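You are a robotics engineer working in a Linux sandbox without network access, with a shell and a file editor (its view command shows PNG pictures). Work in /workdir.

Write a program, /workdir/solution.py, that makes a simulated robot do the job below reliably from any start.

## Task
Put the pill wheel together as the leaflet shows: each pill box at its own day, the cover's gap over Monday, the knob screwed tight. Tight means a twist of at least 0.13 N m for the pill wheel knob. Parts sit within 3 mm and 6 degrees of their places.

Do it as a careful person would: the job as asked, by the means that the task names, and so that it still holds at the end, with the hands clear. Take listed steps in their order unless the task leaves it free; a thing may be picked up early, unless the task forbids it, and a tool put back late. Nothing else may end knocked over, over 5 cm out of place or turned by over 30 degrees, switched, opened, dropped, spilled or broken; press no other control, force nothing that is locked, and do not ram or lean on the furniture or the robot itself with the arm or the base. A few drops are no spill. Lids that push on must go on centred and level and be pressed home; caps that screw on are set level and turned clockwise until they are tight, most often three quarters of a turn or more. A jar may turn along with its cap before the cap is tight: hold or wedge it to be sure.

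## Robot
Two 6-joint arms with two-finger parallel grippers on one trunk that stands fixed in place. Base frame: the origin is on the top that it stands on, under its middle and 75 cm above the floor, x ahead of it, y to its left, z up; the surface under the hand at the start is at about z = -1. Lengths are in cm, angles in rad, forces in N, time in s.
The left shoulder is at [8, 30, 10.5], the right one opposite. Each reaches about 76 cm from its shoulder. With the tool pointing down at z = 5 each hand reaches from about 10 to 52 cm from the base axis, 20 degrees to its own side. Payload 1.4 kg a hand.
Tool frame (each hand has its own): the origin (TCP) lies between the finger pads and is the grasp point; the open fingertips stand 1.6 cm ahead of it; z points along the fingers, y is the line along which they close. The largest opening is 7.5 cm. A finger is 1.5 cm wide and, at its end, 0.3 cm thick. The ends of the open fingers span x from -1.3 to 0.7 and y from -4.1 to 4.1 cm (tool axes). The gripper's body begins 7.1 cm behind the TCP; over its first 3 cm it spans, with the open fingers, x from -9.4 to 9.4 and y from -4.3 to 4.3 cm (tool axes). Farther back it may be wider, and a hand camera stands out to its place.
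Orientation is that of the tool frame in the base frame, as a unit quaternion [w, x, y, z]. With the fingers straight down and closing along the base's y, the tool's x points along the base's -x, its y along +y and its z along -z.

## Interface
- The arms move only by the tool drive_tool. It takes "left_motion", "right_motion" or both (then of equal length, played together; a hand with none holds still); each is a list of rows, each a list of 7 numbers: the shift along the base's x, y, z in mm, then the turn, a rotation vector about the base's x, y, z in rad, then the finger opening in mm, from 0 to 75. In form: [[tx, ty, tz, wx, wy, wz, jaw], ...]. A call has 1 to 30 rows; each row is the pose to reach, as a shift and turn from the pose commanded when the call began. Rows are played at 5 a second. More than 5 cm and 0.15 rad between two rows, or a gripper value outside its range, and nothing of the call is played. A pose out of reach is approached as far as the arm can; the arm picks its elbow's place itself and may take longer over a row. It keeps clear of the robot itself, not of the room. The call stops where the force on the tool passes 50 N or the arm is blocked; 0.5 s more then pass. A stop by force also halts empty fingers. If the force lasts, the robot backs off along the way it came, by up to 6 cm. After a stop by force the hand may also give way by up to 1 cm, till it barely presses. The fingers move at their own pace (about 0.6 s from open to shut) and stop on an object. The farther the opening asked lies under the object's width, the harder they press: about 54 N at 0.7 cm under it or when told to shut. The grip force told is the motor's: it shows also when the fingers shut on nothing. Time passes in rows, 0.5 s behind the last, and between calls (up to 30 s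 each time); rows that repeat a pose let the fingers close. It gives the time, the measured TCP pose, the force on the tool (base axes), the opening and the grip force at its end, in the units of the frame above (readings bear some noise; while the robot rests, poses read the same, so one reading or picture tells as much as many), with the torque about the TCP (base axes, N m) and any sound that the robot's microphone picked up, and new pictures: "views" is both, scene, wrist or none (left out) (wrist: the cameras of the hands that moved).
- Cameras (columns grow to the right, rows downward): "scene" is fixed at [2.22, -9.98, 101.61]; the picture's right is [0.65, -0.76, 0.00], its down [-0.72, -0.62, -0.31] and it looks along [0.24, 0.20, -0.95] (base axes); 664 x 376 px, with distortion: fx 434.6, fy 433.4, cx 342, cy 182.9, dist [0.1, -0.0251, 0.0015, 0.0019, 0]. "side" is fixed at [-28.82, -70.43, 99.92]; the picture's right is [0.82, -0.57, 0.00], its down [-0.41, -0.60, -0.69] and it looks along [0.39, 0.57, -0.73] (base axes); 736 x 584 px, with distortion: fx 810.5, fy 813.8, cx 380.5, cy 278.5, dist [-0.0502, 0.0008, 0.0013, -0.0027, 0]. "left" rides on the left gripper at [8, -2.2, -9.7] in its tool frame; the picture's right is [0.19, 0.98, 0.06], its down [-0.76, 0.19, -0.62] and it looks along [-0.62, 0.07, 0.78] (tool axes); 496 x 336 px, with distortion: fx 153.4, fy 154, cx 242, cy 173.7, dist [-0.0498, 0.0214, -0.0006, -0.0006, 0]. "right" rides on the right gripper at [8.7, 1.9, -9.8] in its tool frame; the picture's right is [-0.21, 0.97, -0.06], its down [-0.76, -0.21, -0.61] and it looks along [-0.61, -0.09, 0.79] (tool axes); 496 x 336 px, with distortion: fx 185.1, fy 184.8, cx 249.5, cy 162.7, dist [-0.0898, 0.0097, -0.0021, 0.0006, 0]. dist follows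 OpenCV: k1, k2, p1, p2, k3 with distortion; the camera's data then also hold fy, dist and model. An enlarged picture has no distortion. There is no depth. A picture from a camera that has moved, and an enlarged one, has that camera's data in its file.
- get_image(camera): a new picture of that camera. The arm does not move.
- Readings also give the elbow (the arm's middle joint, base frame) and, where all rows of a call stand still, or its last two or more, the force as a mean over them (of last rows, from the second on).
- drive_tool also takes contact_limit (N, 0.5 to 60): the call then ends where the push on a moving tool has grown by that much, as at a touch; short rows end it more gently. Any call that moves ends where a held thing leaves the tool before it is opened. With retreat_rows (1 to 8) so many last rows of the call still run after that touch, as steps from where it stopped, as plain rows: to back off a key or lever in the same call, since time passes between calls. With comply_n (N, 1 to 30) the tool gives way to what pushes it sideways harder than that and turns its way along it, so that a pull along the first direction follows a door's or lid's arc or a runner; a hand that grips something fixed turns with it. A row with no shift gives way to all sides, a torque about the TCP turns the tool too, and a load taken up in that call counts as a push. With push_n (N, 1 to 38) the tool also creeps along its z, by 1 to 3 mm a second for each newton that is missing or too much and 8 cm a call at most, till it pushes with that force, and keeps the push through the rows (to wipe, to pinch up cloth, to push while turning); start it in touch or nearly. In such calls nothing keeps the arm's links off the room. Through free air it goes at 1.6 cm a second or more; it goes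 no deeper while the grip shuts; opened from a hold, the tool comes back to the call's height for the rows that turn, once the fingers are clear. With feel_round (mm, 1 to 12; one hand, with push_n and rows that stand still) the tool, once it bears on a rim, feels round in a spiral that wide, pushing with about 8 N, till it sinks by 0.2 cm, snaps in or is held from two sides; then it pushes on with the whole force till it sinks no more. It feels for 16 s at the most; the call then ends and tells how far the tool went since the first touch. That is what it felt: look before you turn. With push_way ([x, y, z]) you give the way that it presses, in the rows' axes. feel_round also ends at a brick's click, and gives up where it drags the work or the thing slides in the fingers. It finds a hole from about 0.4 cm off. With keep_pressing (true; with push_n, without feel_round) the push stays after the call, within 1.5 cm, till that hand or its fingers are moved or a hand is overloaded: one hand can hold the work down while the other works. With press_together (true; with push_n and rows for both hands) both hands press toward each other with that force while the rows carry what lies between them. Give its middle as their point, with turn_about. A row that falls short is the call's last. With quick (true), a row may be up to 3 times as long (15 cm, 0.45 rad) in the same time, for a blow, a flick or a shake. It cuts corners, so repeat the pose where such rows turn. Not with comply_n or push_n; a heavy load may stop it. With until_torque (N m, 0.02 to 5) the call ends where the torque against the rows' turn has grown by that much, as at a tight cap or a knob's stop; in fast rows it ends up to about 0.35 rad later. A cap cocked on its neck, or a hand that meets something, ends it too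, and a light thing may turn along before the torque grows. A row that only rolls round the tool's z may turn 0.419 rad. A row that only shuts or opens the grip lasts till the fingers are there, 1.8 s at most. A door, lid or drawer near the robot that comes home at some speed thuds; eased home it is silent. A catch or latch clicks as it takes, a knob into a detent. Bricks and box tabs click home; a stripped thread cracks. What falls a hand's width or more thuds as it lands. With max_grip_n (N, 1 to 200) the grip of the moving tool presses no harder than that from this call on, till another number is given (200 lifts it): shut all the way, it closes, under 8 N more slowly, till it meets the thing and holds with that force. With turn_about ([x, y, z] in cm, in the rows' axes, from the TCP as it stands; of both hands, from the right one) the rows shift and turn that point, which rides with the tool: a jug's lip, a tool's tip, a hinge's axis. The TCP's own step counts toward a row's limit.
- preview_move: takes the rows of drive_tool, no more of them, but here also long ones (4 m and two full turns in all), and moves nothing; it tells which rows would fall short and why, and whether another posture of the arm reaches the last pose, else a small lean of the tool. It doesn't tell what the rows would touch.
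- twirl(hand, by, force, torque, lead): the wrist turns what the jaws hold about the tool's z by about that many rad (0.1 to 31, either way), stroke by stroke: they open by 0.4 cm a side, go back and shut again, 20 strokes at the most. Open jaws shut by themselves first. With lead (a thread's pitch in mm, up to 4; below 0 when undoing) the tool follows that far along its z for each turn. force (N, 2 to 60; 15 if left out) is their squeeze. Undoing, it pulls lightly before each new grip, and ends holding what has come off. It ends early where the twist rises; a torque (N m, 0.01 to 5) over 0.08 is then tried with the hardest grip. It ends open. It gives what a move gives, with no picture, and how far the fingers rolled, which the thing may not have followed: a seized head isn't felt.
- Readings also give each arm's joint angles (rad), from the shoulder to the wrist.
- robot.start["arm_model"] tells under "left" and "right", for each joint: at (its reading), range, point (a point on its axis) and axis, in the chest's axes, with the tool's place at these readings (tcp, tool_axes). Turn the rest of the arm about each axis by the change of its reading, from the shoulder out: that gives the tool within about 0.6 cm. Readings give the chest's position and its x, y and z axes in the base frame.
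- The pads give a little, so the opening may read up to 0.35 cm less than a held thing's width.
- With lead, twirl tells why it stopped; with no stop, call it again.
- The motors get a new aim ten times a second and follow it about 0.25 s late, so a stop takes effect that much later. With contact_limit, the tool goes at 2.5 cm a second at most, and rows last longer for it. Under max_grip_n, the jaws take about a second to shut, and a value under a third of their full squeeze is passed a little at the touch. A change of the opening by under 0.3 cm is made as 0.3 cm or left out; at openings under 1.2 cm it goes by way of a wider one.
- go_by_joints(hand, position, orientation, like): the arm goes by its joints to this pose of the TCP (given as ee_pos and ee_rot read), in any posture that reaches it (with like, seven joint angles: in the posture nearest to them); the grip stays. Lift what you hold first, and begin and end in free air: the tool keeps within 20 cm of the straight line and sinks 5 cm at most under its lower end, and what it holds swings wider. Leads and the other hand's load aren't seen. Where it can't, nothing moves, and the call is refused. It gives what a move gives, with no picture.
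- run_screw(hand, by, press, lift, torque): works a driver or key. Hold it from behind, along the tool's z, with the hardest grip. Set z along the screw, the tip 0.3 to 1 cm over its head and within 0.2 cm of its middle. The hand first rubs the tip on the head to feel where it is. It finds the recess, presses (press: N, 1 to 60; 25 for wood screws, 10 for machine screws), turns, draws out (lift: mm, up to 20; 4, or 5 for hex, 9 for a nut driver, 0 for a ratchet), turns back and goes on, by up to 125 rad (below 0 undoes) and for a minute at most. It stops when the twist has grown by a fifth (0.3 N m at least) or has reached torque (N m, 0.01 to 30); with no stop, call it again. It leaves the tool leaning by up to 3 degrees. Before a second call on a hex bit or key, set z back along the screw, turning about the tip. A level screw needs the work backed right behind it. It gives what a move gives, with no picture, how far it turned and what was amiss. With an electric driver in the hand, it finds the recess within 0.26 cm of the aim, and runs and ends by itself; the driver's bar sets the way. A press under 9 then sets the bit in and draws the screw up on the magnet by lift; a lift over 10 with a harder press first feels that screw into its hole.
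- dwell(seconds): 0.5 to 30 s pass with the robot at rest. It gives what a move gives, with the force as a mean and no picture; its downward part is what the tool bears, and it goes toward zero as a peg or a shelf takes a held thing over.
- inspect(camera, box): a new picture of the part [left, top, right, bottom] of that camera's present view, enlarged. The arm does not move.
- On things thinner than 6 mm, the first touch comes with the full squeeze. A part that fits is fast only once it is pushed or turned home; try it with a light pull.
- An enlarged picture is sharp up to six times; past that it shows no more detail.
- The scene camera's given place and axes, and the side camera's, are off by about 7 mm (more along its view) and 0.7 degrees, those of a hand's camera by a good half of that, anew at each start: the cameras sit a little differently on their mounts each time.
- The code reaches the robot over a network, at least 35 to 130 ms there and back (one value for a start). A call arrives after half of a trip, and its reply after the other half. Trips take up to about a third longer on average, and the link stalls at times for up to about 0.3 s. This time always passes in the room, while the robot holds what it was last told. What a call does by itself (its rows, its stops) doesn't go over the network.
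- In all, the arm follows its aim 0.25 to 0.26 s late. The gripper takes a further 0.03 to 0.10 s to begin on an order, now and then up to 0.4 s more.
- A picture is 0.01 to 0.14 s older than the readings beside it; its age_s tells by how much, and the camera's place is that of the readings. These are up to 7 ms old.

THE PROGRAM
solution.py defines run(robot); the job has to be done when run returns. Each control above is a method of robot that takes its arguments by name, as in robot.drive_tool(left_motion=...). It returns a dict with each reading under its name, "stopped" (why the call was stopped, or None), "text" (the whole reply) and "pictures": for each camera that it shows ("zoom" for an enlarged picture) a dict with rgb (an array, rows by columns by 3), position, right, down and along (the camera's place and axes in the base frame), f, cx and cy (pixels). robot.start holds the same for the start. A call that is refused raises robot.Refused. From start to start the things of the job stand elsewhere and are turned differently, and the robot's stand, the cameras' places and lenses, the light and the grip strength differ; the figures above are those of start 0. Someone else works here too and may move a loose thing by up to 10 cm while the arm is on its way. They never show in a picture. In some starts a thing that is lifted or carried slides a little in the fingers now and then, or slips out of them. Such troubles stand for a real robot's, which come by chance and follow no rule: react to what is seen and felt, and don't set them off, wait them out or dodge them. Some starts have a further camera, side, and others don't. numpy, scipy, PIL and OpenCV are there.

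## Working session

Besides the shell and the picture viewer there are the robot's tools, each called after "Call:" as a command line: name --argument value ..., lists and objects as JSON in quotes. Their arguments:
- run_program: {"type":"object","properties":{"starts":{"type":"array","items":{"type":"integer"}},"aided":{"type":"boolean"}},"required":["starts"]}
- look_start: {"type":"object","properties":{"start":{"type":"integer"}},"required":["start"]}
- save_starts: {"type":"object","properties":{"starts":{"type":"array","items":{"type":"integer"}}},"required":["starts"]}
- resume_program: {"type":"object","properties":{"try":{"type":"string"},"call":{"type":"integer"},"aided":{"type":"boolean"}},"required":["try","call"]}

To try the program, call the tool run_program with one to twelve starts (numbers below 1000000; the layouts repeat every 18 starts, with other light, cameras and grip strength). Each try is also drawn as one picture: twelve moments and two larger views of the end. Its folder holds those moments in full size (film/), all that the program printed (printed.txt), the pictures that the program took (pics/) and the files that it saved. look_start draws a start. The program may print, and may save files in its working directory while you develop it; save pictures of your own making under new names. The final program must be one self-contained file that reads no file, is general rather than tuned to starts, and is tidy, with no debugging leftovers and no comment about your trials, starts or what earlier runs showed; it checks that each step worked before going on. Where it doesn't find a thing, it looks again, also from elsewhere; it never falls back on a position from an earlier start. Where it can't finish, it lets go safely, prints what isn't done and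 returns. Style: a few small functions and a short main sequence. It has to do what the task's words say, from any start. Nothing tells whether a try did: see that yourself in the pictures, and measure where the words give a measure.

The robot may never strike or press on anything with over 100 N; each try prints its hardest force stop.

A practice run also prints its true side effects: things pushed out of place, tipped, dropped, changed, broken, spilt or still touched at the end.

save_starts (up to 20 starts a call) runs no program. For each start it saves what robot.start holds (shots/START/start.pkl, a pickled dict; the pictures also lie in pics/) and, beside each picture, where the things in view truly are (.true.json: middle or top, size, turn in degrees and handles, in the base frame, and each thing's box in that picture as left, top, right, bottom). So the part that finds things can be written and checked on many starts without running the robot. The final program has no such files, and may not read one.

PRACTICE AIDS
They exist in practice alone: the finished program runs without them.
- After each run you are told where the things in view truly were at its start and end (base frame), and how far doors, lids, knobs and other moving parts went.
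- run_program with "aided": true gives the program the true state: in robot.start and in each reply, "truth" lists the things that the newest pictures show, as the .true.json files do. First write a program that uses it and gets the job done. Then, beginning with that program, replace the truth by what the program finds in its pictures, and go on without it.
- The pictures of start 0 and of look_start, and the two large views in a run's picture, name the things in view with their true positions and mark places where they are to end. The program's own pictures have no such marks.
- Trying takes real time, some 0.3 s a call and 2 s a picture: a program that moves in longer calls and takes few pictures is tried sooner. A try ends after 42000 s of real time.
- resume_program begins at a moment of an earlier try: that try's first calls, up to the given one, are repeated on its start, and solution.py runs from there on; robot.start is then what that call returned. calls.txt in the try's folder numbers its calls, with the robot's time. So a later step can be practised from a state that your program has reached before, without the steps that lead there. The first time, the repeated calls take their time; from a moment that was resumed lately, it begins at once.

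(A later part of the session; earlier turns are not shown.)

```bash
cd /workdir && wc -l src/*.py && cat src/p1_shapes.py
```

```text
  141 src/p1_shapes.py
  232 src/p2_vision.py
  198 src/p3_arm.py
  267 src/p4_bench.py
  183 src/p5_survey.py
  112 src/p6_plan.py
  237 src/p7_task.py
 1370 total
"""Assembles the pill wheel: the seven boxes, then the cover, then the knob.

The scene camera finds the parts. The hand cameras measure a held part and the wheel
side by side, by fitting their outlines, so errors of the arm's readings drop out.
Lengths are in cm, angles in rad; poses are 4 x 4 matrices.
"""
from contextlib import suppress
from dataclasses import dataclass, field
from functools import partial
from itertools import product

import cv2
import numpy as np
from numpy.linalg import inv, norm
from scipy.ndimage import gaussian_filter1d
from scipy.optimize import least_squares
from scipy.spatial import ConvexHull
from scipy.spatial.transform import Rotation

DAYS = {"Monday": (175, 42, 38), "Tuesday": (200, 100, 35), "Wednesday": (205, 170, 38),
        "Thursday": (62, 125, 65), "Friday": (60, 92, 158), "Saturday": (108, 60, 128),
        "Sunday": (210, 115, 143)}
TEAL, WHITE = (55, 135, 123), (172, 165, 153)
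SECTOR = 2 * np.pi / 7

# Heights of a wheel 19.6 across; all sizes of the kit go with one measured scale.
FLOOR, WALL, SHOULDER, POST = 1.47, 2.215, 5.02, 8.0
BOX_HEIGHT, HUB_HEIGHT = 3.46, 1.76
BOX_RADIUS = 5.16  # from the wheel's axis to a box's middle
TIGHT = 0.22  # N m of twist beyond that of the free thread; 0.13 are asked for


class Setback(Exception):
    """A step did not work out; it may after a fresh look."""


# ---------------------------------------------------------------- geometry

def pose(shift=(0, 0, 0), turn=(0, 0, 0)):
    matrix = np.eye(4)
    matrix[:3, :3] = Rotation.from_rotvec(turn).as_matrix()
    matrix[:3, 3] = shift
    return matrix


def yawed(angle, shift=(0, 0, 0)):
    return pose(shift, (0, 0, angle))


def raised(poses, height):
    return pose((0, 0, height)) @ poses


def yaw_of(frame):
    return np.arctan2(frame[1, 0], frame[0, 0])


def tilt_of(frame):
    return np.arccos(np.clip(frame[..., 2, 2], -1, 1))


def apply(frames, points):
    return np.asarray(points) @ np.swapaxes(frames[..., :3, :3], -1, -2) + frames[..., None, :3, 3]


def difference(a, b):
    """The shift and the rotation vector that lead from b to a."""
    turn = a[..., :3, :3] @ np.swapaxes(b[..., :3, :3], -1, -2)
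    return np.concatenate([a[..., :3, 3] - b[..., :3, 3], Rotation.from_matrix(turn).as_rotvec()], -1)


def arc(radius, first=0.0, last=2 * np.pi * 47 / 48, count=48):
    angles = np.linspace(first, last, count)
    return np.c_[radius * np.cos(angles), radius * np.sin(angles)]


def rectangle(x0, x1, y0, y1):
    return np.array([(x0, y0), (x1, y0), (x1, y1), (x0, y1)], float)


def wedge(inner, outer, inset):
    """One day's sector, from a flat inner side to an outer arc, with its flanks inset."""
    half = inner * np.tan(SECTOR / 2) - inset / np.cos(SECTOR / 2)
    spread = SECTOR / 2 - np.arcsin(inset / outer)
    return np.vstack([(inner, -half), arc(outer, -spread, spread, 9), (inner, half)])


def prism(polygon, *heights):
    return np.vstack([np.c_[polygon, np.full(len(polygon), z)] for z in heights])


def laid(box, turn):
    """A box's corners when it lies on a side, with its lid facing along y."""
    corners = apply(pose(turn=(0, turn, 0)) @ pose((0, -BOX_HEIGHT / 2, 0), (-np.pi / 2, 0, 0)), box)
    return corners - (0, 0, corners[:, 2].min())


KNOB_HEAD = np.vstack([prism(arc(1.685 + 0.085 * np.cos(np.arange(48) * np.pi / 3)), 0.64, 2.0), prism(arc(1.36), 2.31)])
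# The knob in convex pieces: its stem, and four pairs of opposite lobes.
KNOB_PIECES = [prism(arc(1.15), 0, 1)] + [KNOB_HEAD[(np.arange(144) + first) % 24 < 7] for first in (3, 9, 15, 21)]
SHAPES = {"box": prism(wedge(3.0, 7.32, 0.21) - (BOX_RADIUS, 0), 0, BOX_HEIGHT),
          "cover": prism(arc(2.07), 0.17, HUB_HEIGHT),
          "knob": np.vstack([prism(arc(1.15), 0), KNOB_HEAD])}
FALLEN = [laid(SHAPES["box"], turn) for turn in (-SECTOR / 2, np.pi / 2, -np.pi / 2)]
COVER_DISC = prism(arc(7.64), 0, 0.33)
COVER_BARS = [apply(yawed(side * 0.446), prism(rectangle(2.0, 7.55, side * 0.015, side * 0.42), 0.2, 0.31))
              for side in (1, -1)]
PLATE = np.vstack([prism(arc(9.8), 0.1, FLOOR - 0.2), prism(arc(9.65), FLOOR)])
WHEEL_BODIES = [prism(arc(7.75), 0, WALL - 0.05), prism(arc(0.95), 0, SHOULDER), prism(arc(0.42), 0, POST)]
LABEL = prism(rectangle(7.92, 9.33, -1.735, 1.735), FLOOR)
LABEL_GAPS = arc(8.9, SECTOR / 2, 6.5 * SECTOR, 7)
POCKET = prism(wedge(2.94, 7.38, 0.15), WALL)

LEAFLET_LEAN = 0.53
LEAFLET = [prism(rectangle(LEAFLET_LEAN * z - 1, 21, -21.5, 21.5), z) for z in range(0, 31, 2)]

# Cross-sections of a finger as (z, back x, front x, thickness), from the tip to the root.
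FINGER = [(1.6, -0.55, 0.6, 0.27), (-1.0, -2.63, 0.65, 0.7), (-3.0, -4.6, 0.7, 1.5),
          (-5.5, -9.4, 0.7, 2.3), (-10.0, -9.4, 0.7, 2.3)]


def finger_sections(gap, side, grow=0.0):
    return [prism(rectangle(back - grow, front + grow, side * (gap / 2 - grow), side * (gap / 2 + thick + grow)),
                  z + grow) for z, back, front, thick in FINGER]


@dataclass(eq=False)
class Part:
    name: str
    kind: str
    colour: tuple
    pose: np.ndarray = None
    seated: bool = False
    side: int = 0  # which of the FALLEN shapes a box has that lies on its side
    fallen: int = 0  # which way along y its lid then faces; 0 while it stands
    tried: list = field(default_factory=list)  # the grasps chosen for it so far

    @property
    def shape(self):
        return FALLEN[self.side] * (1, self.fallen, 1) if self.fallen else SHAPES[self.kind]
```

```bash
cd /workdir && cat src/p5_survey.py
```

```text
# ---------------------------------------------------------------- finding the things

def tint(rgb, white=WHITE):
    """Hue and saturation, as the angle and the length of a complex number."""
    balanced = np.divide(rgb, white) + 0.01
    return balanced @ np.exp(2j * np.pi * np.arange(3) / 3) / balanced.max(-1)


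class Overview:
    """All that a camera sees of the table, in which things are spotted by their colours."""

    STEP = 0.4
    PLACES = np.dstack(np.meshgrid(np.arange(-10, 85, STEP), np.arange(-90, 90, STEP)))

    def __init__(self, bench, eye):
        self.eye, self.view, self.frame, self.table = eye, eye.look(), inv(eye.camera), bench.table
        wood = self.colour([(x, y, self.table) for x in range(10, 50) for y in range(-45, 46)])
        self.tints, self.lit = tint(self.view.rgb, bench.white), np.float32(self.view.rgb.max(2) > 0.3 * wood.max())
        unlike_wood = abs(self.tints - tint(wood, bench.white))
        self.wood = unlike_wood < 0.1
        self.white = abs(self.tints) < np.minimum(unlike_wood, 0.2)

    def colour(self, points):
        pixels = self.view.project(self.frame, points)
        shown = sample(self.view.rgb, pixels[None])[0][self.view.shows(pixels)]
        return np.median(shown if len(shown) else [WHITE], 0)

    def coloured(self, colour, shift, strength):
        """An image of how well each pixel matches a colour whose hue is shifted and whose saturation is scaled."""
        ratio = np.log(self.tints / (strength * tint(colour)) + 1e-9)
        return np.exp(-(ratio.real / 0.55) ** 2 - ((ratio.imag - shift) / 0.33) ** 2) * ~self.wood

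    def read(self, image, places, height):
        """What the image shows at these places, that high over the table."""
        pixels = self.view.project(self.frame, np.insert(places, 2, self.table + height, -1))
        return sample(np.float32(image * self.lit), pixels) * self.view.shows(pixels)

    def blank(self, frame, body):
        if frame is not None:
            outline = cv2.convexHull(self.view.project(self.frame @ frame, body).astype(np.int32))
            cv2.fillConvexPoly(self.lit, outline, 0)

    def search(self, marks, frames):
        """Slides marks, each (points, height, image, weight), over the table; gives the best score and frame."""
        charts = [weight / len(points) * self.read(image, self.PLACES, height) for points, height, image, weight in marks]
        tries = []
        for frame in frames:
            score = sum(np.roll(chart, -step, (1, 0)) for chart, mark in zip(charts, marks)
                        for step in np.rint(mark[0] @ frame[:2, :2].T / self.STEP).astype(int))
            _, best, _, cell = cv2.minMaxLoc(cv2.blur(score, (3, 3)))
            tries.append((best, pose((*self.PLACES[cell[::-1]], self.table)) @ frame))
        return max(tries, key=lambda entry: entry[0])


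def spot_leaflet(overview):
    across, sides = np.linspace(-19, 19, 9), np.array([-1, 1])
    marks = [(np.c_[np.full(9, x), across], z, overview.white, weight) for x, z, weight in ((-0.8, 0, -0.5), (0.4, 0.8, 0.5))]
    marks += [(np.c_[np.full(2, LEAFLET_LEAN * z), half * sides], z, overview.white, weight / 3)
              for z in (2, 8, 14) for half, weight in ((20.3, 0.5), (21.7, -0.5))]
    return overview.search(marks, [yawed(turn) @ np.diag([1, width, 1, 1])
                                   for turn in np.arange(-1.1, 1.1, 0.04) for width in np.arange(0.92, 1.1, 0.04)])


def spot_wheel(overview):
    marks = [(arc(8.65, -day * SECTOR - 0.15, -day * SECTOR + 0.15, 3), FLOOR, overview.coloured(colour, 0, 0.6), 0.1)
             for day, colour in enumerate(DAYS.values())]
    marks += [(LABEL_GAPS, FLOOR, overview.white, 0.3), (1.22 * LABEL_GAPS, FLOOR, overview.white, -0.3)]
    return overview.search(marks, [yawed(turn) @ np.diag([size, size, 1, 1])
                                   for turn in np.arange(0, 2 * np.pi, 0.1) for size in (0.91, 0.97, 1.03)])


def spot_part(bench, overview, part, image):
    """Spots a patch of the part's size in an image of where its colour shows."""
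    size, *around = {"box": (1.6, 4.2), "cover": (1.4, 3.0, 4.5), "knob": (1.1, 2.8)}[part.kind]
    rings = [(size, image, 1), (around[0], overview.wood, 0.2)] + [(radius, image, -1.5) for radius in around]
    height = 0.8 * bench.body(part)[:, 2].max()
    score, spot = overview.search([(arc(r * bench.scale)[::3], height, *rest) for r, *rest in rings], [np.eye(4)])
    return score, raised(spot, height)


def spot_parts(bench, overview):
    """The score and the place of each part; the boxes' hues may all be off by a shared shift."""
    tries = []
    for shift in np.linspace(-0.3, 0.3, 7):
        images = np.array([overview.coloured(colour, shift, 0.9) for colour in DAYS.values()])
        images = [*images * (images == images.max(0)), overview.white, overview.coloured(TEAL, 0, 0.8)]
        tries.append({part: spot_part(bench, overview, part, image) for part, image in zip(bench.parts, images)})
    return max(tries, key=lambda spots: sum(score for score, _ in spots.values()))


def lowered(eye, frame, height):
    """The level frame at that height which lies on the same line of sight, and how much farther away it is."""
    lens = eye.camera[:3, 3]
    stretch = (height - lens[2]) / (frame[2, 3] - lens[2])
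    return yawed(yaw_of(frame), lens + stretch * (frame[:3, 3] - lens)), stretch


def overviews(bench):
    """From the scene camera, with the arms out of its way; then, as the arms swing round, from the hands too."""
    for bearing in (1.9, 2.5, 1.0, 0.2, -0.6):
        for arm in bench.arms:
            park(bench, arm, bearing)
        for eye in [bench.scene, *bench.arms] if bearing < 1.5 else [bench.scene]:
            yield Overview(bench, eye)


def find_leaflet(bench):
    for overview in overviews(bench):
        score, frame = spot_leaflet(overview)
        if score > 0.55:
            bench.leaflet = frame
            return


def monday(bench, overview):
    """The wheel's frame, turned by whole days till the labels have their days' hues."""
    label = prism(arc(8.62, -0.17, 0.17, 15), FLOOR) * bench.scale
    frames = [bench.wheel @ yawed(-day * SECTOR) for day in range(7)]
    seen = tint([overview.colour(apply(frame, label)) for frame in frames], bench.white)
    errors = [np.angle(np.roll(seen, -day) / tint(list(DAYS.values()))) for day in range(7)]
    return frames[np.cos(errors).sum(1).argmax()]


def find_wheel(bench):
    for overview in overviews(bench):
        overview.blank(bench.leaflet, np.vstack(LEAFLET))
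        score, frame = spot_wheel(overview)
        if score < 0.35:
            continue
        bench.scale = bench.scale if bench.calibrated else norm(frame[:, 0])
        bench.wheel = yawed(yaw_of(frame), frame[:3, 3])
        with suppress(Setback):
            see_wheel(bench, overview.eye)
            bench.white = overview.colour(apply(bench.wheel, prism(LABEL_GAPS, FLOOR) * bench.scale))
            bench.wheel, stretch = lowered(overview.eye, monday(bench, overview), bench.table)
            bench.scale *= 1 if bench.calibrated else stretch
            bench.ground += list(bench.wheel[:2, 3] + LABEL_GAPS)
            bench.overview = overview
            return
    raise Setback("the wheel is nowhere in sight")


def lid_end(bench, eye, box):
    """1 where the seam of the lid shows at the end that the box's shape has it at, and -1 at the other."""
    view, frame = eye.look(apply(box.pose, bench.body(box))), inv(eye.camera) @ box.pose
    bottom, top = np.split(bench.body(box), 2)
    lines = along(bottom)[0][:, None] + np.linspace(0.1, 0.9, 50)[:, None] * (top[0] - bottom[0])
    lines = lines[~hidden(apply(frame, lines[:, 25]), [apply(frame, bench.body(box))])]
    profile = sample(view.rgb, view.project(frame, lines)).sum((0, 2))
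    crease = abs(np.diff(gaussian_filter1d(profile, 1), 2))
    return 1 if crease[-14:-2].sum() > crease[2:14].sum() else -1


def find_part(bench, overview, part, spot):
    """Measures a part that was spotted on the table or on the wheel; a box may have fallen on its side."""
    height, support = spot[2, 3] - bench.table, np.median(Relief(bench).heights(spot[:2, 3] + arc(1.3)))
    support = support if support < bench.table + POST else bench.table
    guess = raised(lowered(overview.eye, spot, support + height)[0], -height)
    best = 0.55
    for side, fallen in [(0, 0), (0, 1), (1, 1), (2, 1)] if part.kind == "box" else [(0, 0)]:
        with suppress(Setback):
            candidate = replace(part, side=side, fallen=fallen)
            score = see_part(bench, overview.eye, candidate, guess, 0.8, bench.lean(guess), np.pi) - 0.2 * fallen
    bench.ground.append(part.pose[:2, 3])


def find_parts(bench):
    for part in bench.loose():
        part.pose = None
    for overview in overviews(bench):
        overview.blank(bench.leaflet, np.vstack(LEAFLET))
        spots = spot_parts(bench, overview)
        for part in bench.missing():
            score, spot = spots[part]
            if score >= max(0.5, *(rival for rival, place in spots.values() if norm(place - spot) < 3)):
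                with suppress(Setback):
                    find_part(bench, overview, part, spot)
            if part.pose is None and part.tried:
                on_seat(bench, overview.eye, part)
        if not bench.missing():
            return
```

```bash
cd /workdir && cat src/p6_plan.py src/p7_task.py
```

```text
# ---------------------------------------------------------------- choosing a hand, a grasp and a way

@dataclass
class Grasp:
    pose: np.ndarray  # of the tool, in the part's frame
    width: float
    price: float
    final: bool  # whether the part can be seated with it


def grasps(bench, part):
    """Grasps from above, upright or leaning about the line along which the fingers close."""
    if part.kind == "box":  # from the inner side to the arc, or from a flank to the corner opposite
        slant = np.pi / 2 + SECTOR / 2
        lines = [((0, 0), 0, 4.32, True)]
        lines += [((0.25, -0.55 * side), side * slant, 5.4, False) for side in (1, -1)]
        tips = BOX_HEIGHT * bench.scale - 1.35
    else:
        width, count = (4.14, 8) if part is bench.cover else (3.35, 4)
        lines = [((0, 0), step * np.pi / count, width, True) for step in range(count)]
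        tips = 0.55
    found = []
    for (middle, line, width, final), flip, lean in product(lines, (1, -1), np.radians(range(-50, 51, 10))):
        tool = yawed(line + flip * np.pi / 2, (*np.multiply(middle, bench.scale), 0)) @ pose(turn=(0, np.pi + lean, 0))
        # The inner finger is a wedge that has to fit between the neighbouring boxes.
        tool = tool @ pose((0.47 + 0.8 * lean if final and part.kind == "box" else 0, 0, -0.8))
        tool = raised(tool, tips - apply(tool, finger_sections(0, 1)[0])[:, 2].min())
        found.append(Grasp(tool, width * bench.scale, 6 * lean ** 2 + abs(lean) + 2 * (not final), final))
    return found


def prices(bench, arm, part, places, choices, play):
    """For each place of the part and each grasp: the price of having the hand there."""
    goals = (places[:, None] @ np.array([grasp.pose for grasp in choices])).reshape(-1, 4, 4)
    gaps = np.tile([grasp.width + play for grasp in choices], len(places))
    postures, reached = arm.solve(goals, margin=0.07)
    relief, price = Relief(bench, arm, part), np.full(len(goals), np.inf)
    price[reached] = relief.crowding(arm.outline(postures[reached], gaps[reached])) + 0.1 * postures[reached, 5] ** 2
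    return price.reshape(len(places), -1)


def seating_poses(bench, part):
    """For each way of seating the part, the poses that it goes through."""
    seat = bench.wheel @ bench.seat(part)
    if part is bench.knob:
        return np.array([[raised(seat, height) @ yawed(start - turn) for height, turn in ((2.2, 0), (0, 0), (1, 0.8), (1, 1.6))]
                         for start in np.arange(24) * np.pi / 12])
    return np.array([[seat, raised(seat, 3.8 if part is bench.cover else 3.0)]])


def resting_places(bench, part):
    """Free places on the table where the part can be set down to be taken again."""
    radius = 9.5 if part is bench.cover else 6.0
    ground = cv2.convexHull(np.float32(bench.ground))
    spots = np.array([spot for spot in product(range(14, 49, 2), range(-56, 57, 2))
                      if cv2.pointPolygonTest(ground, spot, True) > -2
                      and all(norm(arm.foot - spot) > 20 for arm in bench.arms)], float)
    discs = spots[:, None] + np.vstack([arc(r) for r in np.arange(0, radius + 0.1, 1)])
    free = Relief(bench, but=part).crowding(np.insert(discs, 2, bench.table + 1.2, -1)) == 0
    spots = spots[free & (bench.overview.read(bench.overview.white, discs, 0).mean(1) < 0.02)]
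    wishes = [(26, 0), *(arm.foot + (24, 0) for arm in bench.arms), part.pose[:2, 3]]
    chosen = {norm(spots - wish, axis=1).argmin() for wish in wishes if len(spots)}
    return [yawed(turn * np.pi / 6, (*spots[index], bench.table)) for index in chosen for turn in range(12)]


def first_move(own, there, seated, carry):
    """The first grasp of the cheapest chain of moves to the seat, its price, and the resting place it leads to, if any.

    The prices are: of each grasp as such, of each grasp at each place and at the seat, and of each way between places.
    """
    finishing = there + 2 * own + 4 + seated
    moving = there[:, None] + there + own + 4 + carry[..., None]
    remaining = finishing.min(1)
    for _ in range(3):
        remaining = np.minimum(remaining, (moving.min(2) + remaining).min(1))
    if finishing[0].min() <= remaining[0]:
        return finishing[0].argmin(), remaining[0], None
    place, best = np.unravel_index((moving[0] + remaining[:, None]).argmin(), there.shape)
    return best, remaining[0], place


def plan(bench, part):
    """The next move of a part: the arm, the grasp, where it goes, and whether that is its seat."""
    if part.pose is None:
        raise Setback(f"the {part.name} is nowhere in sight")
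    choices, seatings = grasps(bench, part), seating_poses(bench, part)
    places = np.array([part.pose, *resting_places(bench, part)])
    own = np.tile([grasp.price for grasp in choices], 2)
    np.add.at(own, part.tried, 1.5)
    there = np.hstack([prices(bench, arm, part, places, choices, 1.4) for arm in bench.arms])
    seated = np.hstack([prices(bench, arm, part, seatings.reshape(-1, 4, 4), choices, 0.2) for arm in bench.arms])
    seated = seated.reshape(*seatings.shape[:2], -1).max(1) + np.tile([0 if g.final else np.inf for g in choices], 2)
    carry = 0.02 * norm(places[:, None, :2, 3] - places[:, :2, 3], axis=2)
    while True:
        best, price, place = first_move(own, there, seated.min(0), carry)
        if price == np.inf:
            raise Setback(f"no hand can bring the {part.name} to its seat")
        arm, grasp = bench.arms[best // len(choices)], choices[best % len(choices)]
        if arm.keeps_clear(part.pose @ grasp.pose):
            part.tried.append(best)
            return arm, grasp, seatings[seated[:, best].argmin(), 0] if place is None else places[place], place is None
        there[0, best] = np.inf


def spare_place(bench, arm):
    """The handiest place to set down what the arm holds."""
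    places, grasp = np.array(resting_places(bench, arm.load)), Grasp(inv(arm.hold), arm.gap, 0, False)
    price = prices(bench, arm, arm.load, places, [grasp], 1.4)[:, 0] if len(places) else [np.inf]
    if min(price) == np.inf:
        raise Setback(f"there is no place to set the {arm.load.name} down")
    return places[np.argmin(price)]


# ---------------------------------------------------------------- handling the parts

def hover(bench, arm, part, grasp):
    """Looks at the part from close over it; tells whether it lies as the plan took it to."""
    planned = part.pose
    arm.jaw = min(7.5, grasp.width + 1.4)
    approach(bench, arm, raised(planned @ grasp.pose, 4.0))
    see_part(bench, arm, part, planned, 1.6, bench.lean(planned), 0.24)
    return norm(difference(part.pose, planned) / (2, 2, 2, 0.2, 0.2, 0.2)) < 1


def pick(bench, arm, part, grasp):
    arm.move(raised(part.pose @ grasp.pose, 2.2), within=0.3)
    see_part(bench, arm, part, part.pose, 0.8, bench.lean(part.pose))
    arm.move(part.pose @ grasp.pose, within=0.15)
    grip(arm, part, grasp)
    arm.load, arm.hold = part, inv(arm.tool) @ part.pose
    arm.move(raised(arm.tool, 1.5))
    see_load(bench, arm)


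def grip(arm, part, grasp):
    arm.set_jaw(0)
    if abs(arm.gap + 0.1 - grasp.width) > 0.5:
        raise Setback(f"the fingers missed the {part.name}")


def release(arm, play, lift=3.0):
    arm.set_jaw(arm.gap + play)
    arm.load = None
    arm.move(raised(arm.tool, lift))


def set_down(bench, arm, place):
    part = arm.load
    approach(bench, arm, raised(place, 1.5) @ inv(arm.hold))
    arm.move(raised(place, -0.1) @ inv(arm.hold))
    release(arm, 1.2)
    see_part(bench, arm, part, place)


def lower(bench, arm, mouth):
    """Lines the held part up over a pose on the wheel and lowers it gently; tells how far past that pose it got."""
    arm.move(bench.wheel @ raised(mouth, 0.6) @ inv(arm.hold), within=0.25)
    see_load(bench, arm)
    for _ in range(2):
        see_wheel(bench, arm)
        arm.trim((bench.wheel @ mouth)[:3, 3])
    entered, inside = (arm.reach_for((bench.wheel @ raised(mouth, -depth))[:3, 3]) for depth in (0.5, 1.0))
    arm.follow([arm.q + (entered - arm.q) * (0, 1, 0, 0, 0, 0), inside], SLOW / 2)
    see_wheel(bench, arm)
    return -(inv(bench.wheel @ mouth) @ arm.tool @ arm.hold)[2, 3]


def insert(bench, arm, seat, mouth):
    """Lowers the held part till it is past its seat's mouth, trying round about.

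    A box comes in from outside, where the gap between its neighbours is wider.
    """
    start = {"box": (1.8, 0, 4.5), "cover": (0, 0, 4.5), "knob": (0, 0, 2.8)}[arm.load.kind]
    approach(bench, arm, bench.wheel @ seat @ pose(start) @ inv(arm.hold))
    see_load(bench, arm)
    see_wheel(bench, arm, 2.0)
    misjudged = np.zeros(2)
    for attempt in range(8):
        aside = arc(0.05 * np.sqrt(max(0, attempt - 1)), 2.4 * attempt, count=1)[0] + attempt % 2 * misjudged
        depth = lower(bench, arm, seat @ pose((*aside, mouth)))
        if depth > 0.3:
            return
        # It rests on the rim, so any depth that it seems to have is an error along the line of sight.
        sight = (inv(bench.wheel @ seat) @ arm.camera)[:3, 3]
        misjudged = -depth * sight[:2] / sight[2]
        arm.move(raised(arm.tool, 0.7))
    raise Setback(f"the {arm.load.name} does not go into its seat")


def put_in(bench, arm, goal):
    """Puts the held part into its seat; the knob is only set on the stud."""
    part, seat = arm.load, bench.seat(arm.load)
    if part is bench.knob:
        seat = seat @ yawed(yaw_of(inv(bench.wheel) @ goal))
    mouth = (WALL if part.kind == "box" else POST) * bench.scale - seat[2, 3]
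    insert(bench, arm, seat, mouth)
    if part is bench.cover:
        arm.move(bench.wheel @ raised(seat, 1.0) @ inv(arm.hold))
        see_load(bench, arm)
        see_wheel(bench, arm)
        arm.move(bench.wheel @ raised(seat, -0.1) @ inv(arm.hold))
    left = arm.tool @ arm.hold
    release(arm, 0.6 if part.kind == "box" else 1.2)
    see_wheel(bench, arm)
    see_part(bench, arm, part, left, lean=0.1)


def in_place(bench, part):
    aside, high, tipped, turned = {"box": (0.5, 0.22, 0.13, 0.1), "cover": (0.3, 0.25, 0.05, 0.045),
                                   "knob": (0.3, 0.9, 0.15, np.inf)}[part.kind]
    offset = bench.offset(part)
    return norm(offset[:2, 3]) < aside and offset[2, 3] < high and tilt_of(offset) < tipped and abs(yaw_of(offset)) < turned


def install(bench, part):
    """Brings a part to its seat, by way of resting places where no single grasp will do."""
    for _ in range(10):
        arm, grasp, goal, final = plan(bench, part)
        if hover(bench, arm, part, grasp) and not in_place(bench, part):
            pick(bench, arm, part, grasp)
            (put_in if final else set_down)(bench, arm, goal)
        part.seated = in_place(bench, part)
        if part.seated:
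            return
    raise Setback(f"the {part.name} does not stay in its seat")


def misplaced(bench, parts):
    """Looks over the wheel, and gives those of these parts that do not sit in their places."""
    arm = min(bench.arms, key=lambda arm: norm(arm.foot - bench.wheel[:2, 3]))
    for swing in (0, 0.8):
        if parts:
            approach(bench, arm, gaze(bench, arm, swing, 24))
            see_wheel(bench, arm, 2.0)
            parts = [part for part in parts if not (on_seat(bench, arm, part) and in_place(bench, part))]
    return parts


def check_boxes(bench):
    for box in misplaced(bench, bench.boxes):
        box.seated = False
    for box in bench.boxes:
        if not box.seated:
            install(bench, box)


def check_cover(bench):
    if misplaced(bench, [bench.cover]):
        raise Setback("the cover's gap is not over Monday")


def stroke(arm, grips, down, twists):
    """Turns the knob step by step, pressing the wheel onto the table; adds to the twists felt, and tells if it's tight."""
    press, stride = 1.2, 1 if down else 3
    for end in range(stride, len(grips), stride):
        arm.follow(arm.solve(raised(grips[end - stride + 1:end + 1], -press), arm.q)[0])
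        twist = arm.reply[arm.name + "_torque"][2]
        growth = twist - np.median(twists)
        twists.append(twist)
        if growth > TIGHT:
            break
        if down and growth > TIGHT / 2:
            press = 2.2
    arm.follow([arm.posture(grips[end])])
    return down and growth > TIGHT


def tighten(bench):
    """Screws the knob down in quarter turns, taking it anew for each, till the twist has grown enough."""
    knob, twists = bench.knob, [0.1] * 9
    knob.pose = bench.wheel @ raised(bench.seat(knob), 0.4)
    arm, grasp, goal, _ = plan(bench, knob)

    def grips():
        axis = bench.wheel @ raised(bench.seat(knob), bench.offset(knob)[2, 3] + 0.1)
        return np.array([axis @ yawed(yaw_of(inv(axis) @ goal) - turn) @ grasp.pose for turn in np.linspace(0, np.pi / 2, 10)])

    arm.jaw = grasp.width + 1.2
    approach(bench, arm, goal @ grasp.pose)
    for _ in range(40):
        see_wheel(bench, arm, 1.5)
        see_part(bench, arm, knob, grips()[0] @ inv(grasp.pose), 0.8)
        arm.move(grips()[0], within=0.2)
        grip(arm, knob, grasp)
        if stroke(arm, grips(), bench.offset(knob)[2, 3] < 0.2, twists):
            return
        arm.set_jaw(grasp.width + 1.2)
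        arm.follow(arm.solve(grips()[::-1], arm.q)[0])
    raise Setback("the knob does not get tight")


# ---------------------------------------------------------------- the job

def free_hands(bench):
    """Opens fingers that hold nothing loose, feels out an arm whose aim is not known, and parks both."""
    for arm in bench.arms:
        if arm.jaw == 0 and (arm.load is None or arm.gap < 1):
            release(arm, 1.4)
    for arm in sorted(bench.arms, key=lambda arm: not arm.aim_known):
        if not arm.aim_known:
            park(bench, arm, 0)
            arm.feel_friction()
        park(bench, arm)


def take_stock(bench):
    """Finds everything anew and sets down what is still held: at the start, and after a setback."""
    free_hands(bench)
    find_leaflet(bench)
    find_wheel(bench)
    if not bench.calibrated:
        calibrate(bench)
    find_parts(bench)
    for arm in bench.arms:
        if arm.load:
            set_down(bench, arm, spare_place(bench, arm))


def persist(bench, step):
    """Does a step, taking stock after each setback; tells whether it got done."""
    for attempt in range(7):
        try:
            if attempt and step is not take_stock:
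                take_stock(bench)
            step(bench)
            return True
        except (Setback, bench.robot.Refused) as setback:
            print(f"Looking again: {setback}.")
    return False


def run(robot):
    bench = Bench(robot)
    steps = {"finding the things": take_stock,
             **{f"seating the {box.name}": partial(install, part=box) for box in bench.boxes},
             "checking the boxes": check_boxes,
             "putting the cover on": partial(install, part=bench.cover),
             "setting the knob on": partial(install, part=bench.knob),
             "tightening the knob": tighten,
             "letting the knob go": free_hands,
             "checking the cover": check_cover,
             "clearing the hands": free_hands}
    for done, step in enumerate(steps.values()):
        if not persist(bench, step):
            persist(bench, take_stock)
            print("Not done:", ", ".join(list(steps)[done:]))
            return
    print("The pill wheel is put together.")
```

```bash
cd /workdir && cat src/p4_bench.py
```

```text
# ---------------------------------------------------------------- the workplace

CELL, CORNER, GRID = 0.2, np.array([-40.0, -100.0]), (1000, 750)  # maps of the table; rows go along y
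SLIDE = 1.5  # room kept under a carried part, in case it slides in the fingers


def cells(points):
    return (np.asarray(points)[..., :2] - CORNER) / CELL


class Bench:
    """The arms, and what is known of the things on the table."""

    def __init__(self, robot):
        self.robot = robot
        self.arms = [Arm(robot, "left"), Arm(robot, "right")]
        self.boxes = [Part(f"{day} box", "box", colour) for day, colour in DAYS.items()]
        self.cover, self.knob = Part("cover", "cover", TEAL), Part("knob", "knob", TEAL)
        self.parts = [*self.boxes, self.cover, self.knob]
        self.scene = Eye(robot, "scene")
        self.table, self.scale, self.white = -0.5, 0.97, WHITE
        self.wheel = self.leaflet = self.overview = None
        self.ground = [arm.foot for arm in self.arms]  # places known to lie on the table
        self.calibrated = False

    def seat(self, part):
        """Where a part belongs, in the wheel's frame."""
        if part.kind == "box":
            return yawed(-self.boxes.index(part) * SECTOR) @ pose(self.scale * np.array([BOX_RADIUS, 0, FLOOR]))
        return pose((0, 0, self.scale * (SHOULDER + (HUB_HEIGHT if part is self.knob else 0))))

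    def body(self, part):
        return part.shape * self.scale

    def extent(self, part):
        return COVER_DISC * self.scale if part is self.cover else self.body(part)

    def offset(self, part):
        """Where a part was last seen, in the frame of its seat."""
        return inv(self.wheel @ self.seat(part)) @ part.pose

    def wheel_bodies(self, but=None):
        seated = [part for part in self.parts if part.seated and part is not but]
        return [body * self.scale for body in WHEEL_BODIES] + [apply(self.seat(p), 1.03 * self.body(p)) for p in seated]

    def loose(self, but=None):
        held = [arm.load for arm in self.arms]
        return [part for part in self.parts if part.pose is not None and not part.seated and part not in (but, *held)]

    def missing(self):
        return [part for part in self.parts if part.pose is None]

    def lean(self, frame):
        """How far a part that rests there may be tipped."""
        return 0.01 if frame[2, 3] < self.table + 0.8 else 0.15


class Relief:
    """A height map of everything that the mover, an arm, must keep clear of; away from the work, that is the room."""

    def __init__(self, bench, mover=None, but=None):
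        bodies = [prism(arc(6.5), 70)] + [prism(arc(6.0) + arm.foot, 15) for arm in bench.arms]
        bodies += [prism(rectangle(-4.2, 4.2, -10.5, 10.5) + arm.foot, 2.5) for arm in bench.arms]
        bodies += [prism(arc(11.5) + arm.foot, 45) for arm in bench.arms if mover not in (None, arm)]
        bodies += [apply(part.pose, bench.body(part)) for part in bench.loose(but)]
        if bench.cover.seated:
            bodies.append(apply(bench.wheel @ bench.seat(bench.cover), COVER_DISC * bench.scale))
        elif bench.cover in bench.loose(but):
            bodies.append(apply(bench.cover.pose, COVER_DISC * bench.scale))
        if bench.wheel is not None:
            bodies += [apply(bench.wheel, body) for body in (PLATE * bench.scale, *bench.wheel_bodies(but))]
        if bench.leaflet is not None:
            bodies += [apply(bench.leaflet, layer) for layer in LEAFLET]
        bodies += [prism(arc(34) + arm.foot, bench.table) for arm in bench.arms]
        bodies.append(prism(np.vstack([arc(22) + place for place in bench.ground]), bench.table))
        heights = np.full(GRID, 70, np.float32)
        for body in sorted(bodies, key=lambda body: body[:, 2].max()):
            cv2.fillConvexPoly(heights, cv2.convexHull(np.rint(cells(body)).astype(np.int32)), body[:, 2].max())
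        self.layers = np.array([cv2.dilate(heights, cv2.getStructuringElement(cv2.MORPH_ELLIPSE, (size, size))) + above
                                for size, above in ((1, 0.0), (7, 0.3), (19, 1.0))])

    def heights(self, points, layer=0):
        column, row = np.moveaxis(np.clip(np.rint(cells(points)).astype(int), 0, np.array(GRID[::-1]) - 1), -1, 0)
        return self.layers[layer, row, column]

    def crowding(self, points):
        """A price for each set of points that grows as they come near to things or into them."""
        return (20, 3, 1) @ (self.heights(points, slice(None)) - points[..., 2]).max(-1).clip(0, 1.5)


def travel(bench, arm, target, low=None):
    """Goes to a posture by the shortest way that clears everything, rising and drawing in as needed."""
    relief, ends = Relief(bench, arm), np.array([arm.q, target])
    tools = arm.chain(ends)[0]
    outward = tools[:, :2, 3] - arm.foot
    ways = []
    for height, reach in product((0, 7, 9, 11, 13, 15, 19, 24), (90, 36, 26, 17)):
        goals = tools.copy()
        goals[:, 2, 3] = np.maximum(goals[:, 2, 3], bench.table + height)
        lifted = arm.solve(goals, ends)[0]
        goals[:, :2, 3] = arm.foot + outward * np.minimum(1, reach / norm(outward, axis=1, keepdims=True))
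        drawn = arm.solve(goals, lifted)[0]
        way = np.array([ends[0], lifted[0], *drawn, lifted[1], ends[1]])
        postures = np.linspace(way[:-1], way[1:], 40, axis=1).reshape(-1, 6)
        points = arm.outline(postures, max(arm.gap, arm.jaw))
        if arm.load:
            load = np.vstack([bench.extent(arm.load) * (share, share, 1) for share in (1, 0.7, 0.35)])
            points = np.concatenate([points, apply(raised(arm.chain(postures)[0], -SLIDE) @ arm.hold, load)], 1)
        steps = norm(np.diff(points, axis=0), axis=2).max(1)
        ways.append((steps @ (1 + 4 * relief.crowding(points[1:])), way))
    way = min(ways, key=lambda entry: entry[0])[1]
    arm.follow([b for a, b in zip(way[:-2], way[1:-1]) if min(abs(b - a).max(), abs(b - target).max()) > 0.02] + [target])


def park(bench, arm, bearing=1.9):
    """Folds the arm and swings it out to its own side."""
    target = np.array([bearing * np.sign(arm.foot[1]) * arm.axes[0, 2], -0.3, 1.9, 1.4, np.pi / 2, 0])
    if abs(target - arm.q).max() > 0.15:
        travel(bench, arm, target)


def approach(bench, arm, goal):
    for other in bench.arms:
        if other is not arm:
            park(bench, other)
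    travel(bench, arm, arm.solve(goal[None])[0][0])


# ---------------------------------------------------------------- measuring with the hand cameras

def measure(eye, guess, extent, edges, bodies, reach, spread, turns):
    """Fits a thing near `guess` in a new picture; `bodies` are those that may hide it, in its frame."""
    view = eye.look(apply(guess, np.vstack([extent + step for step in (reach + 0.3) * np.r_[np.eye(3), -np.eye(3)]])))
    screens = eye.screens()

    def model(frame):
        return edges(view, frame), screens + [apply(frame, body) for body in bodies]

    frame, share = best_fit(view, inv(eye.camera) @ guess, model, reach, spread, turns)
    return eye.camera @ frame, share


def see_wheel(bench, eye, reach=1.0, least=0.5):
    days = [day for day, box in enumerate(bench.boxes) if not box.seated]
    bodies = bench.wheel_bodies()
    bodies += [apply(inv(bench.wheel) @ arm.tool @ arm.hold, 1.05 * bench.body(arm.load)) for arm in bench.arms if arm.load]
    found, share = measure(eye, bench.wheel, PLATE * bench.scale, lambda _, frame: wheel_edges(bench.scale, frame, days),
                           bodies, reach, (1, 1, 1, 0.03, 0.03, 0.1), (0, -0.08, 0.08))
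    if share < least:
        raise Setback("the wheel is not where it was")
    bench.wheel = found


def see_part(bench, eye, part, guess, reach=1.2, lean=0.01, swing=0.12):
    """Measures a part that lies within `reach` of the guess, and is tipped and turned by about `lean` and `swing`.

    Gives the share of its edges that were found.
    """
    bodies = [apply(other.pose, bench.body(other)) for other in bench.loose(part)]
    bodies += [apply(bench.wheel, body) for body in bench.wheel_bodies(part)]
    swing, step = {"box": (swing, 0.12), "cover": (swing, 0.06), "knob": (0.32, 0.16)}[part.kind]
    turns = np.arange(-swing, swing + 0.01, step)
    found, share = measure(eye, guess, bench.extent(part), partial(part_edges, part, bench.scale),
                           [apply(inv(guess), body) for body in bodies], reach, (0.5, 0.5, 0.3, lean, lean, 0.2), turns)
    if share < 0.55:
        raise Setback(f"the {part.name} is not where it should be")
    part.pose = found
    return share


def see_load(bench, arm):
    """Measures how the part sits in the fingers."""
    see_part(bench, arm, arm.load, arm.tool @ arm.hold, 0.8, 0.03)
    arm.hold = inv(arm.tool) @ arm.load.pose


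def on_seat(bench, eye, part):
    """Looks for a part where it belongs; tells whether it is there or thereabouts."""
    with suppress(Setback):
        see_part(bench, eye, part, bench.wheel @ bench.seat(part), 0.6, 0.03)
        return True
    return False


def find_mount(arm):
    """Corrects the hand camera's place on the tool by the open fingers' tips; tells whether they were seen."""
    edges = finger_edges(arm.gap)
    view = arm.look(apply(arm.tool, prism(rectangle(-2, 2, -5.5, 5.5), -1, 2.5)))
    frame, share = best_fit(view, inv(arm.mount), lambda _: (edges, []), 2.0, (0.4, 0.4, 0.4, 1e-4, 1e-4, 0.003))
    if share > 0.7:
        arm.mount = inv(frame)
    return share > 0.7


def gaze(bench, arm, swing, height):
    """A tool pose from which the hand camera sees the whole wheel past the fingers."""
    offset = bench.wheel[:2, 3] - arm.foot
    back = max(11.0, norm(offset) - 32)
    sight = yawed(np.arctan2(*offset[::-1]) + 0.4 * swing, bench.wheel[:3, 3]) @ pose(
        (-back, 0, height), (0, np.pi - np.arctan2(back, height), 0))
    return sight @ yawed(-swing) @ pose(turn=(0, 0.25, 0)) @ pose(-arm.mount[:3, 3])


def catch_sight(bench, arm):
    """Measures the wheel with a hand camera that may be turned from where it is read; tells whether it did."""
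    wheel = bench.wheel
    for turn in prism(np.vstack([(0, 0), arc(0.08)[::8]]), 0):
        bench.wheel = arm.camera @ pose(turn=turn) @ inv(arm.camera) @ wheel
        with suppress(Setback):
            see_wheel(bench, arm, 4.0, 0.75)
            return True
    bench.wheel = wheel
    return False


def sight_wheel(bench):
    """Views of the wheel, each as the index of the camera, the joint readings and the pose in the camera's frame."""
    wheel, sightings = bench.wheel, []
    for index, arm in enumerate(bench.arms):
        mounted = False
        for swing, height in ((0.8, 24), (0, 28), (-0.8, 24), (0.2, 22), (0.7, 27), (-0.2, 26), (-0.6, 28)):
            approach(bench, arm, gaze(bench, arm, swing, height))
            mounted = mounted or find_mount(arm)
            if catch_sight(bench, arm):
                sightings.append((index, arm.reading, inv(arm.camera) @ bench.wheel))
            if mounted and sum(entry[0] == index for entry in sightings) >= 4:
                break
        else:
            raise Setback(f"the {arm.name} hand's camera does not find the wheel or the fingers")
        bench.wheel = wheel
        park(bench, arm)
    if bench.overview.eye is bench.scene:
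        see_wheel(bench, bench.scene)
        sightings.append((2, None, inv(bench.scene.camera) @ bench.wheel))
    return sightings


def calibrate(bench):
    """Finds the errors of joints and cameras, the table's height and the kit's scale from views of the wheel."""
    sightings, tips = sight_wheel(bench), pose((0, 0, 1))
    spread = [0.03] * 12 + ([0.06] * 3 + [0.005] * 3) * 2 + [0.45, 0.45, 0.8] + [0.007] * 3 + [3, 3, 0.5, 0.1, 0.05]
    noise = [[0.07] * 3 + [0.004] * 3] * 2 + [[0.05, 0.05, 0.3, 1, 1, 0.004]]

    def unpack(x):
        mounts = [tips @ pose(m[:3], m[3:]) @ inv(tips) @ arm.mount for m, arm in zip(x[12:24].reshape(2, 6), bench.arms)]
        mounts.append(bench.scene.mount @ pose(x[24:27], x[27:30]))
        wheel = yawed(yaw_of(bench.wheel) + x[33], x[30:33] + (*bench.wheel[:2, 3], bench.table))
        return x[:12].reshape(2, 6), mounts, wheel, 1 + x[34]

    def misses(x):
        biases, mounts, wheel, growth = unpack(x)
        rows = [x / spread]
        for index, reading, seen in sightings:
            stand = np.eye(4) if reading is None else bench.arms[index].chain(reading + biases[index])[0]
            miss = difference(inv(stand @ mounts[index]) @ wheel, seen) - np.r_[(growth - 1) * seen[:3, 3], 0, 0, 0]
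            rows.append(miss / noise[index])
        return np.concatenate(rows)

    result = least_squares(misses, np.zeros(35), loss="soft_l1", f_scale=2)
    if abs(result.fun).max() > 6:
        raise Setback("the views of the wheel disagree")
    biases, mounts, bench.wheel, growth = unpack(result.x)
    bench.table, bench.scale, bench.scene.mount = bench.wheel[2, 3], bench.scale * growth, mounts[2]
    for arm, bias, mount in zip(bench.arms, biases, mounts):
        arm.bias, arm.mount = bias, mount
    bench.calibrated = True
```

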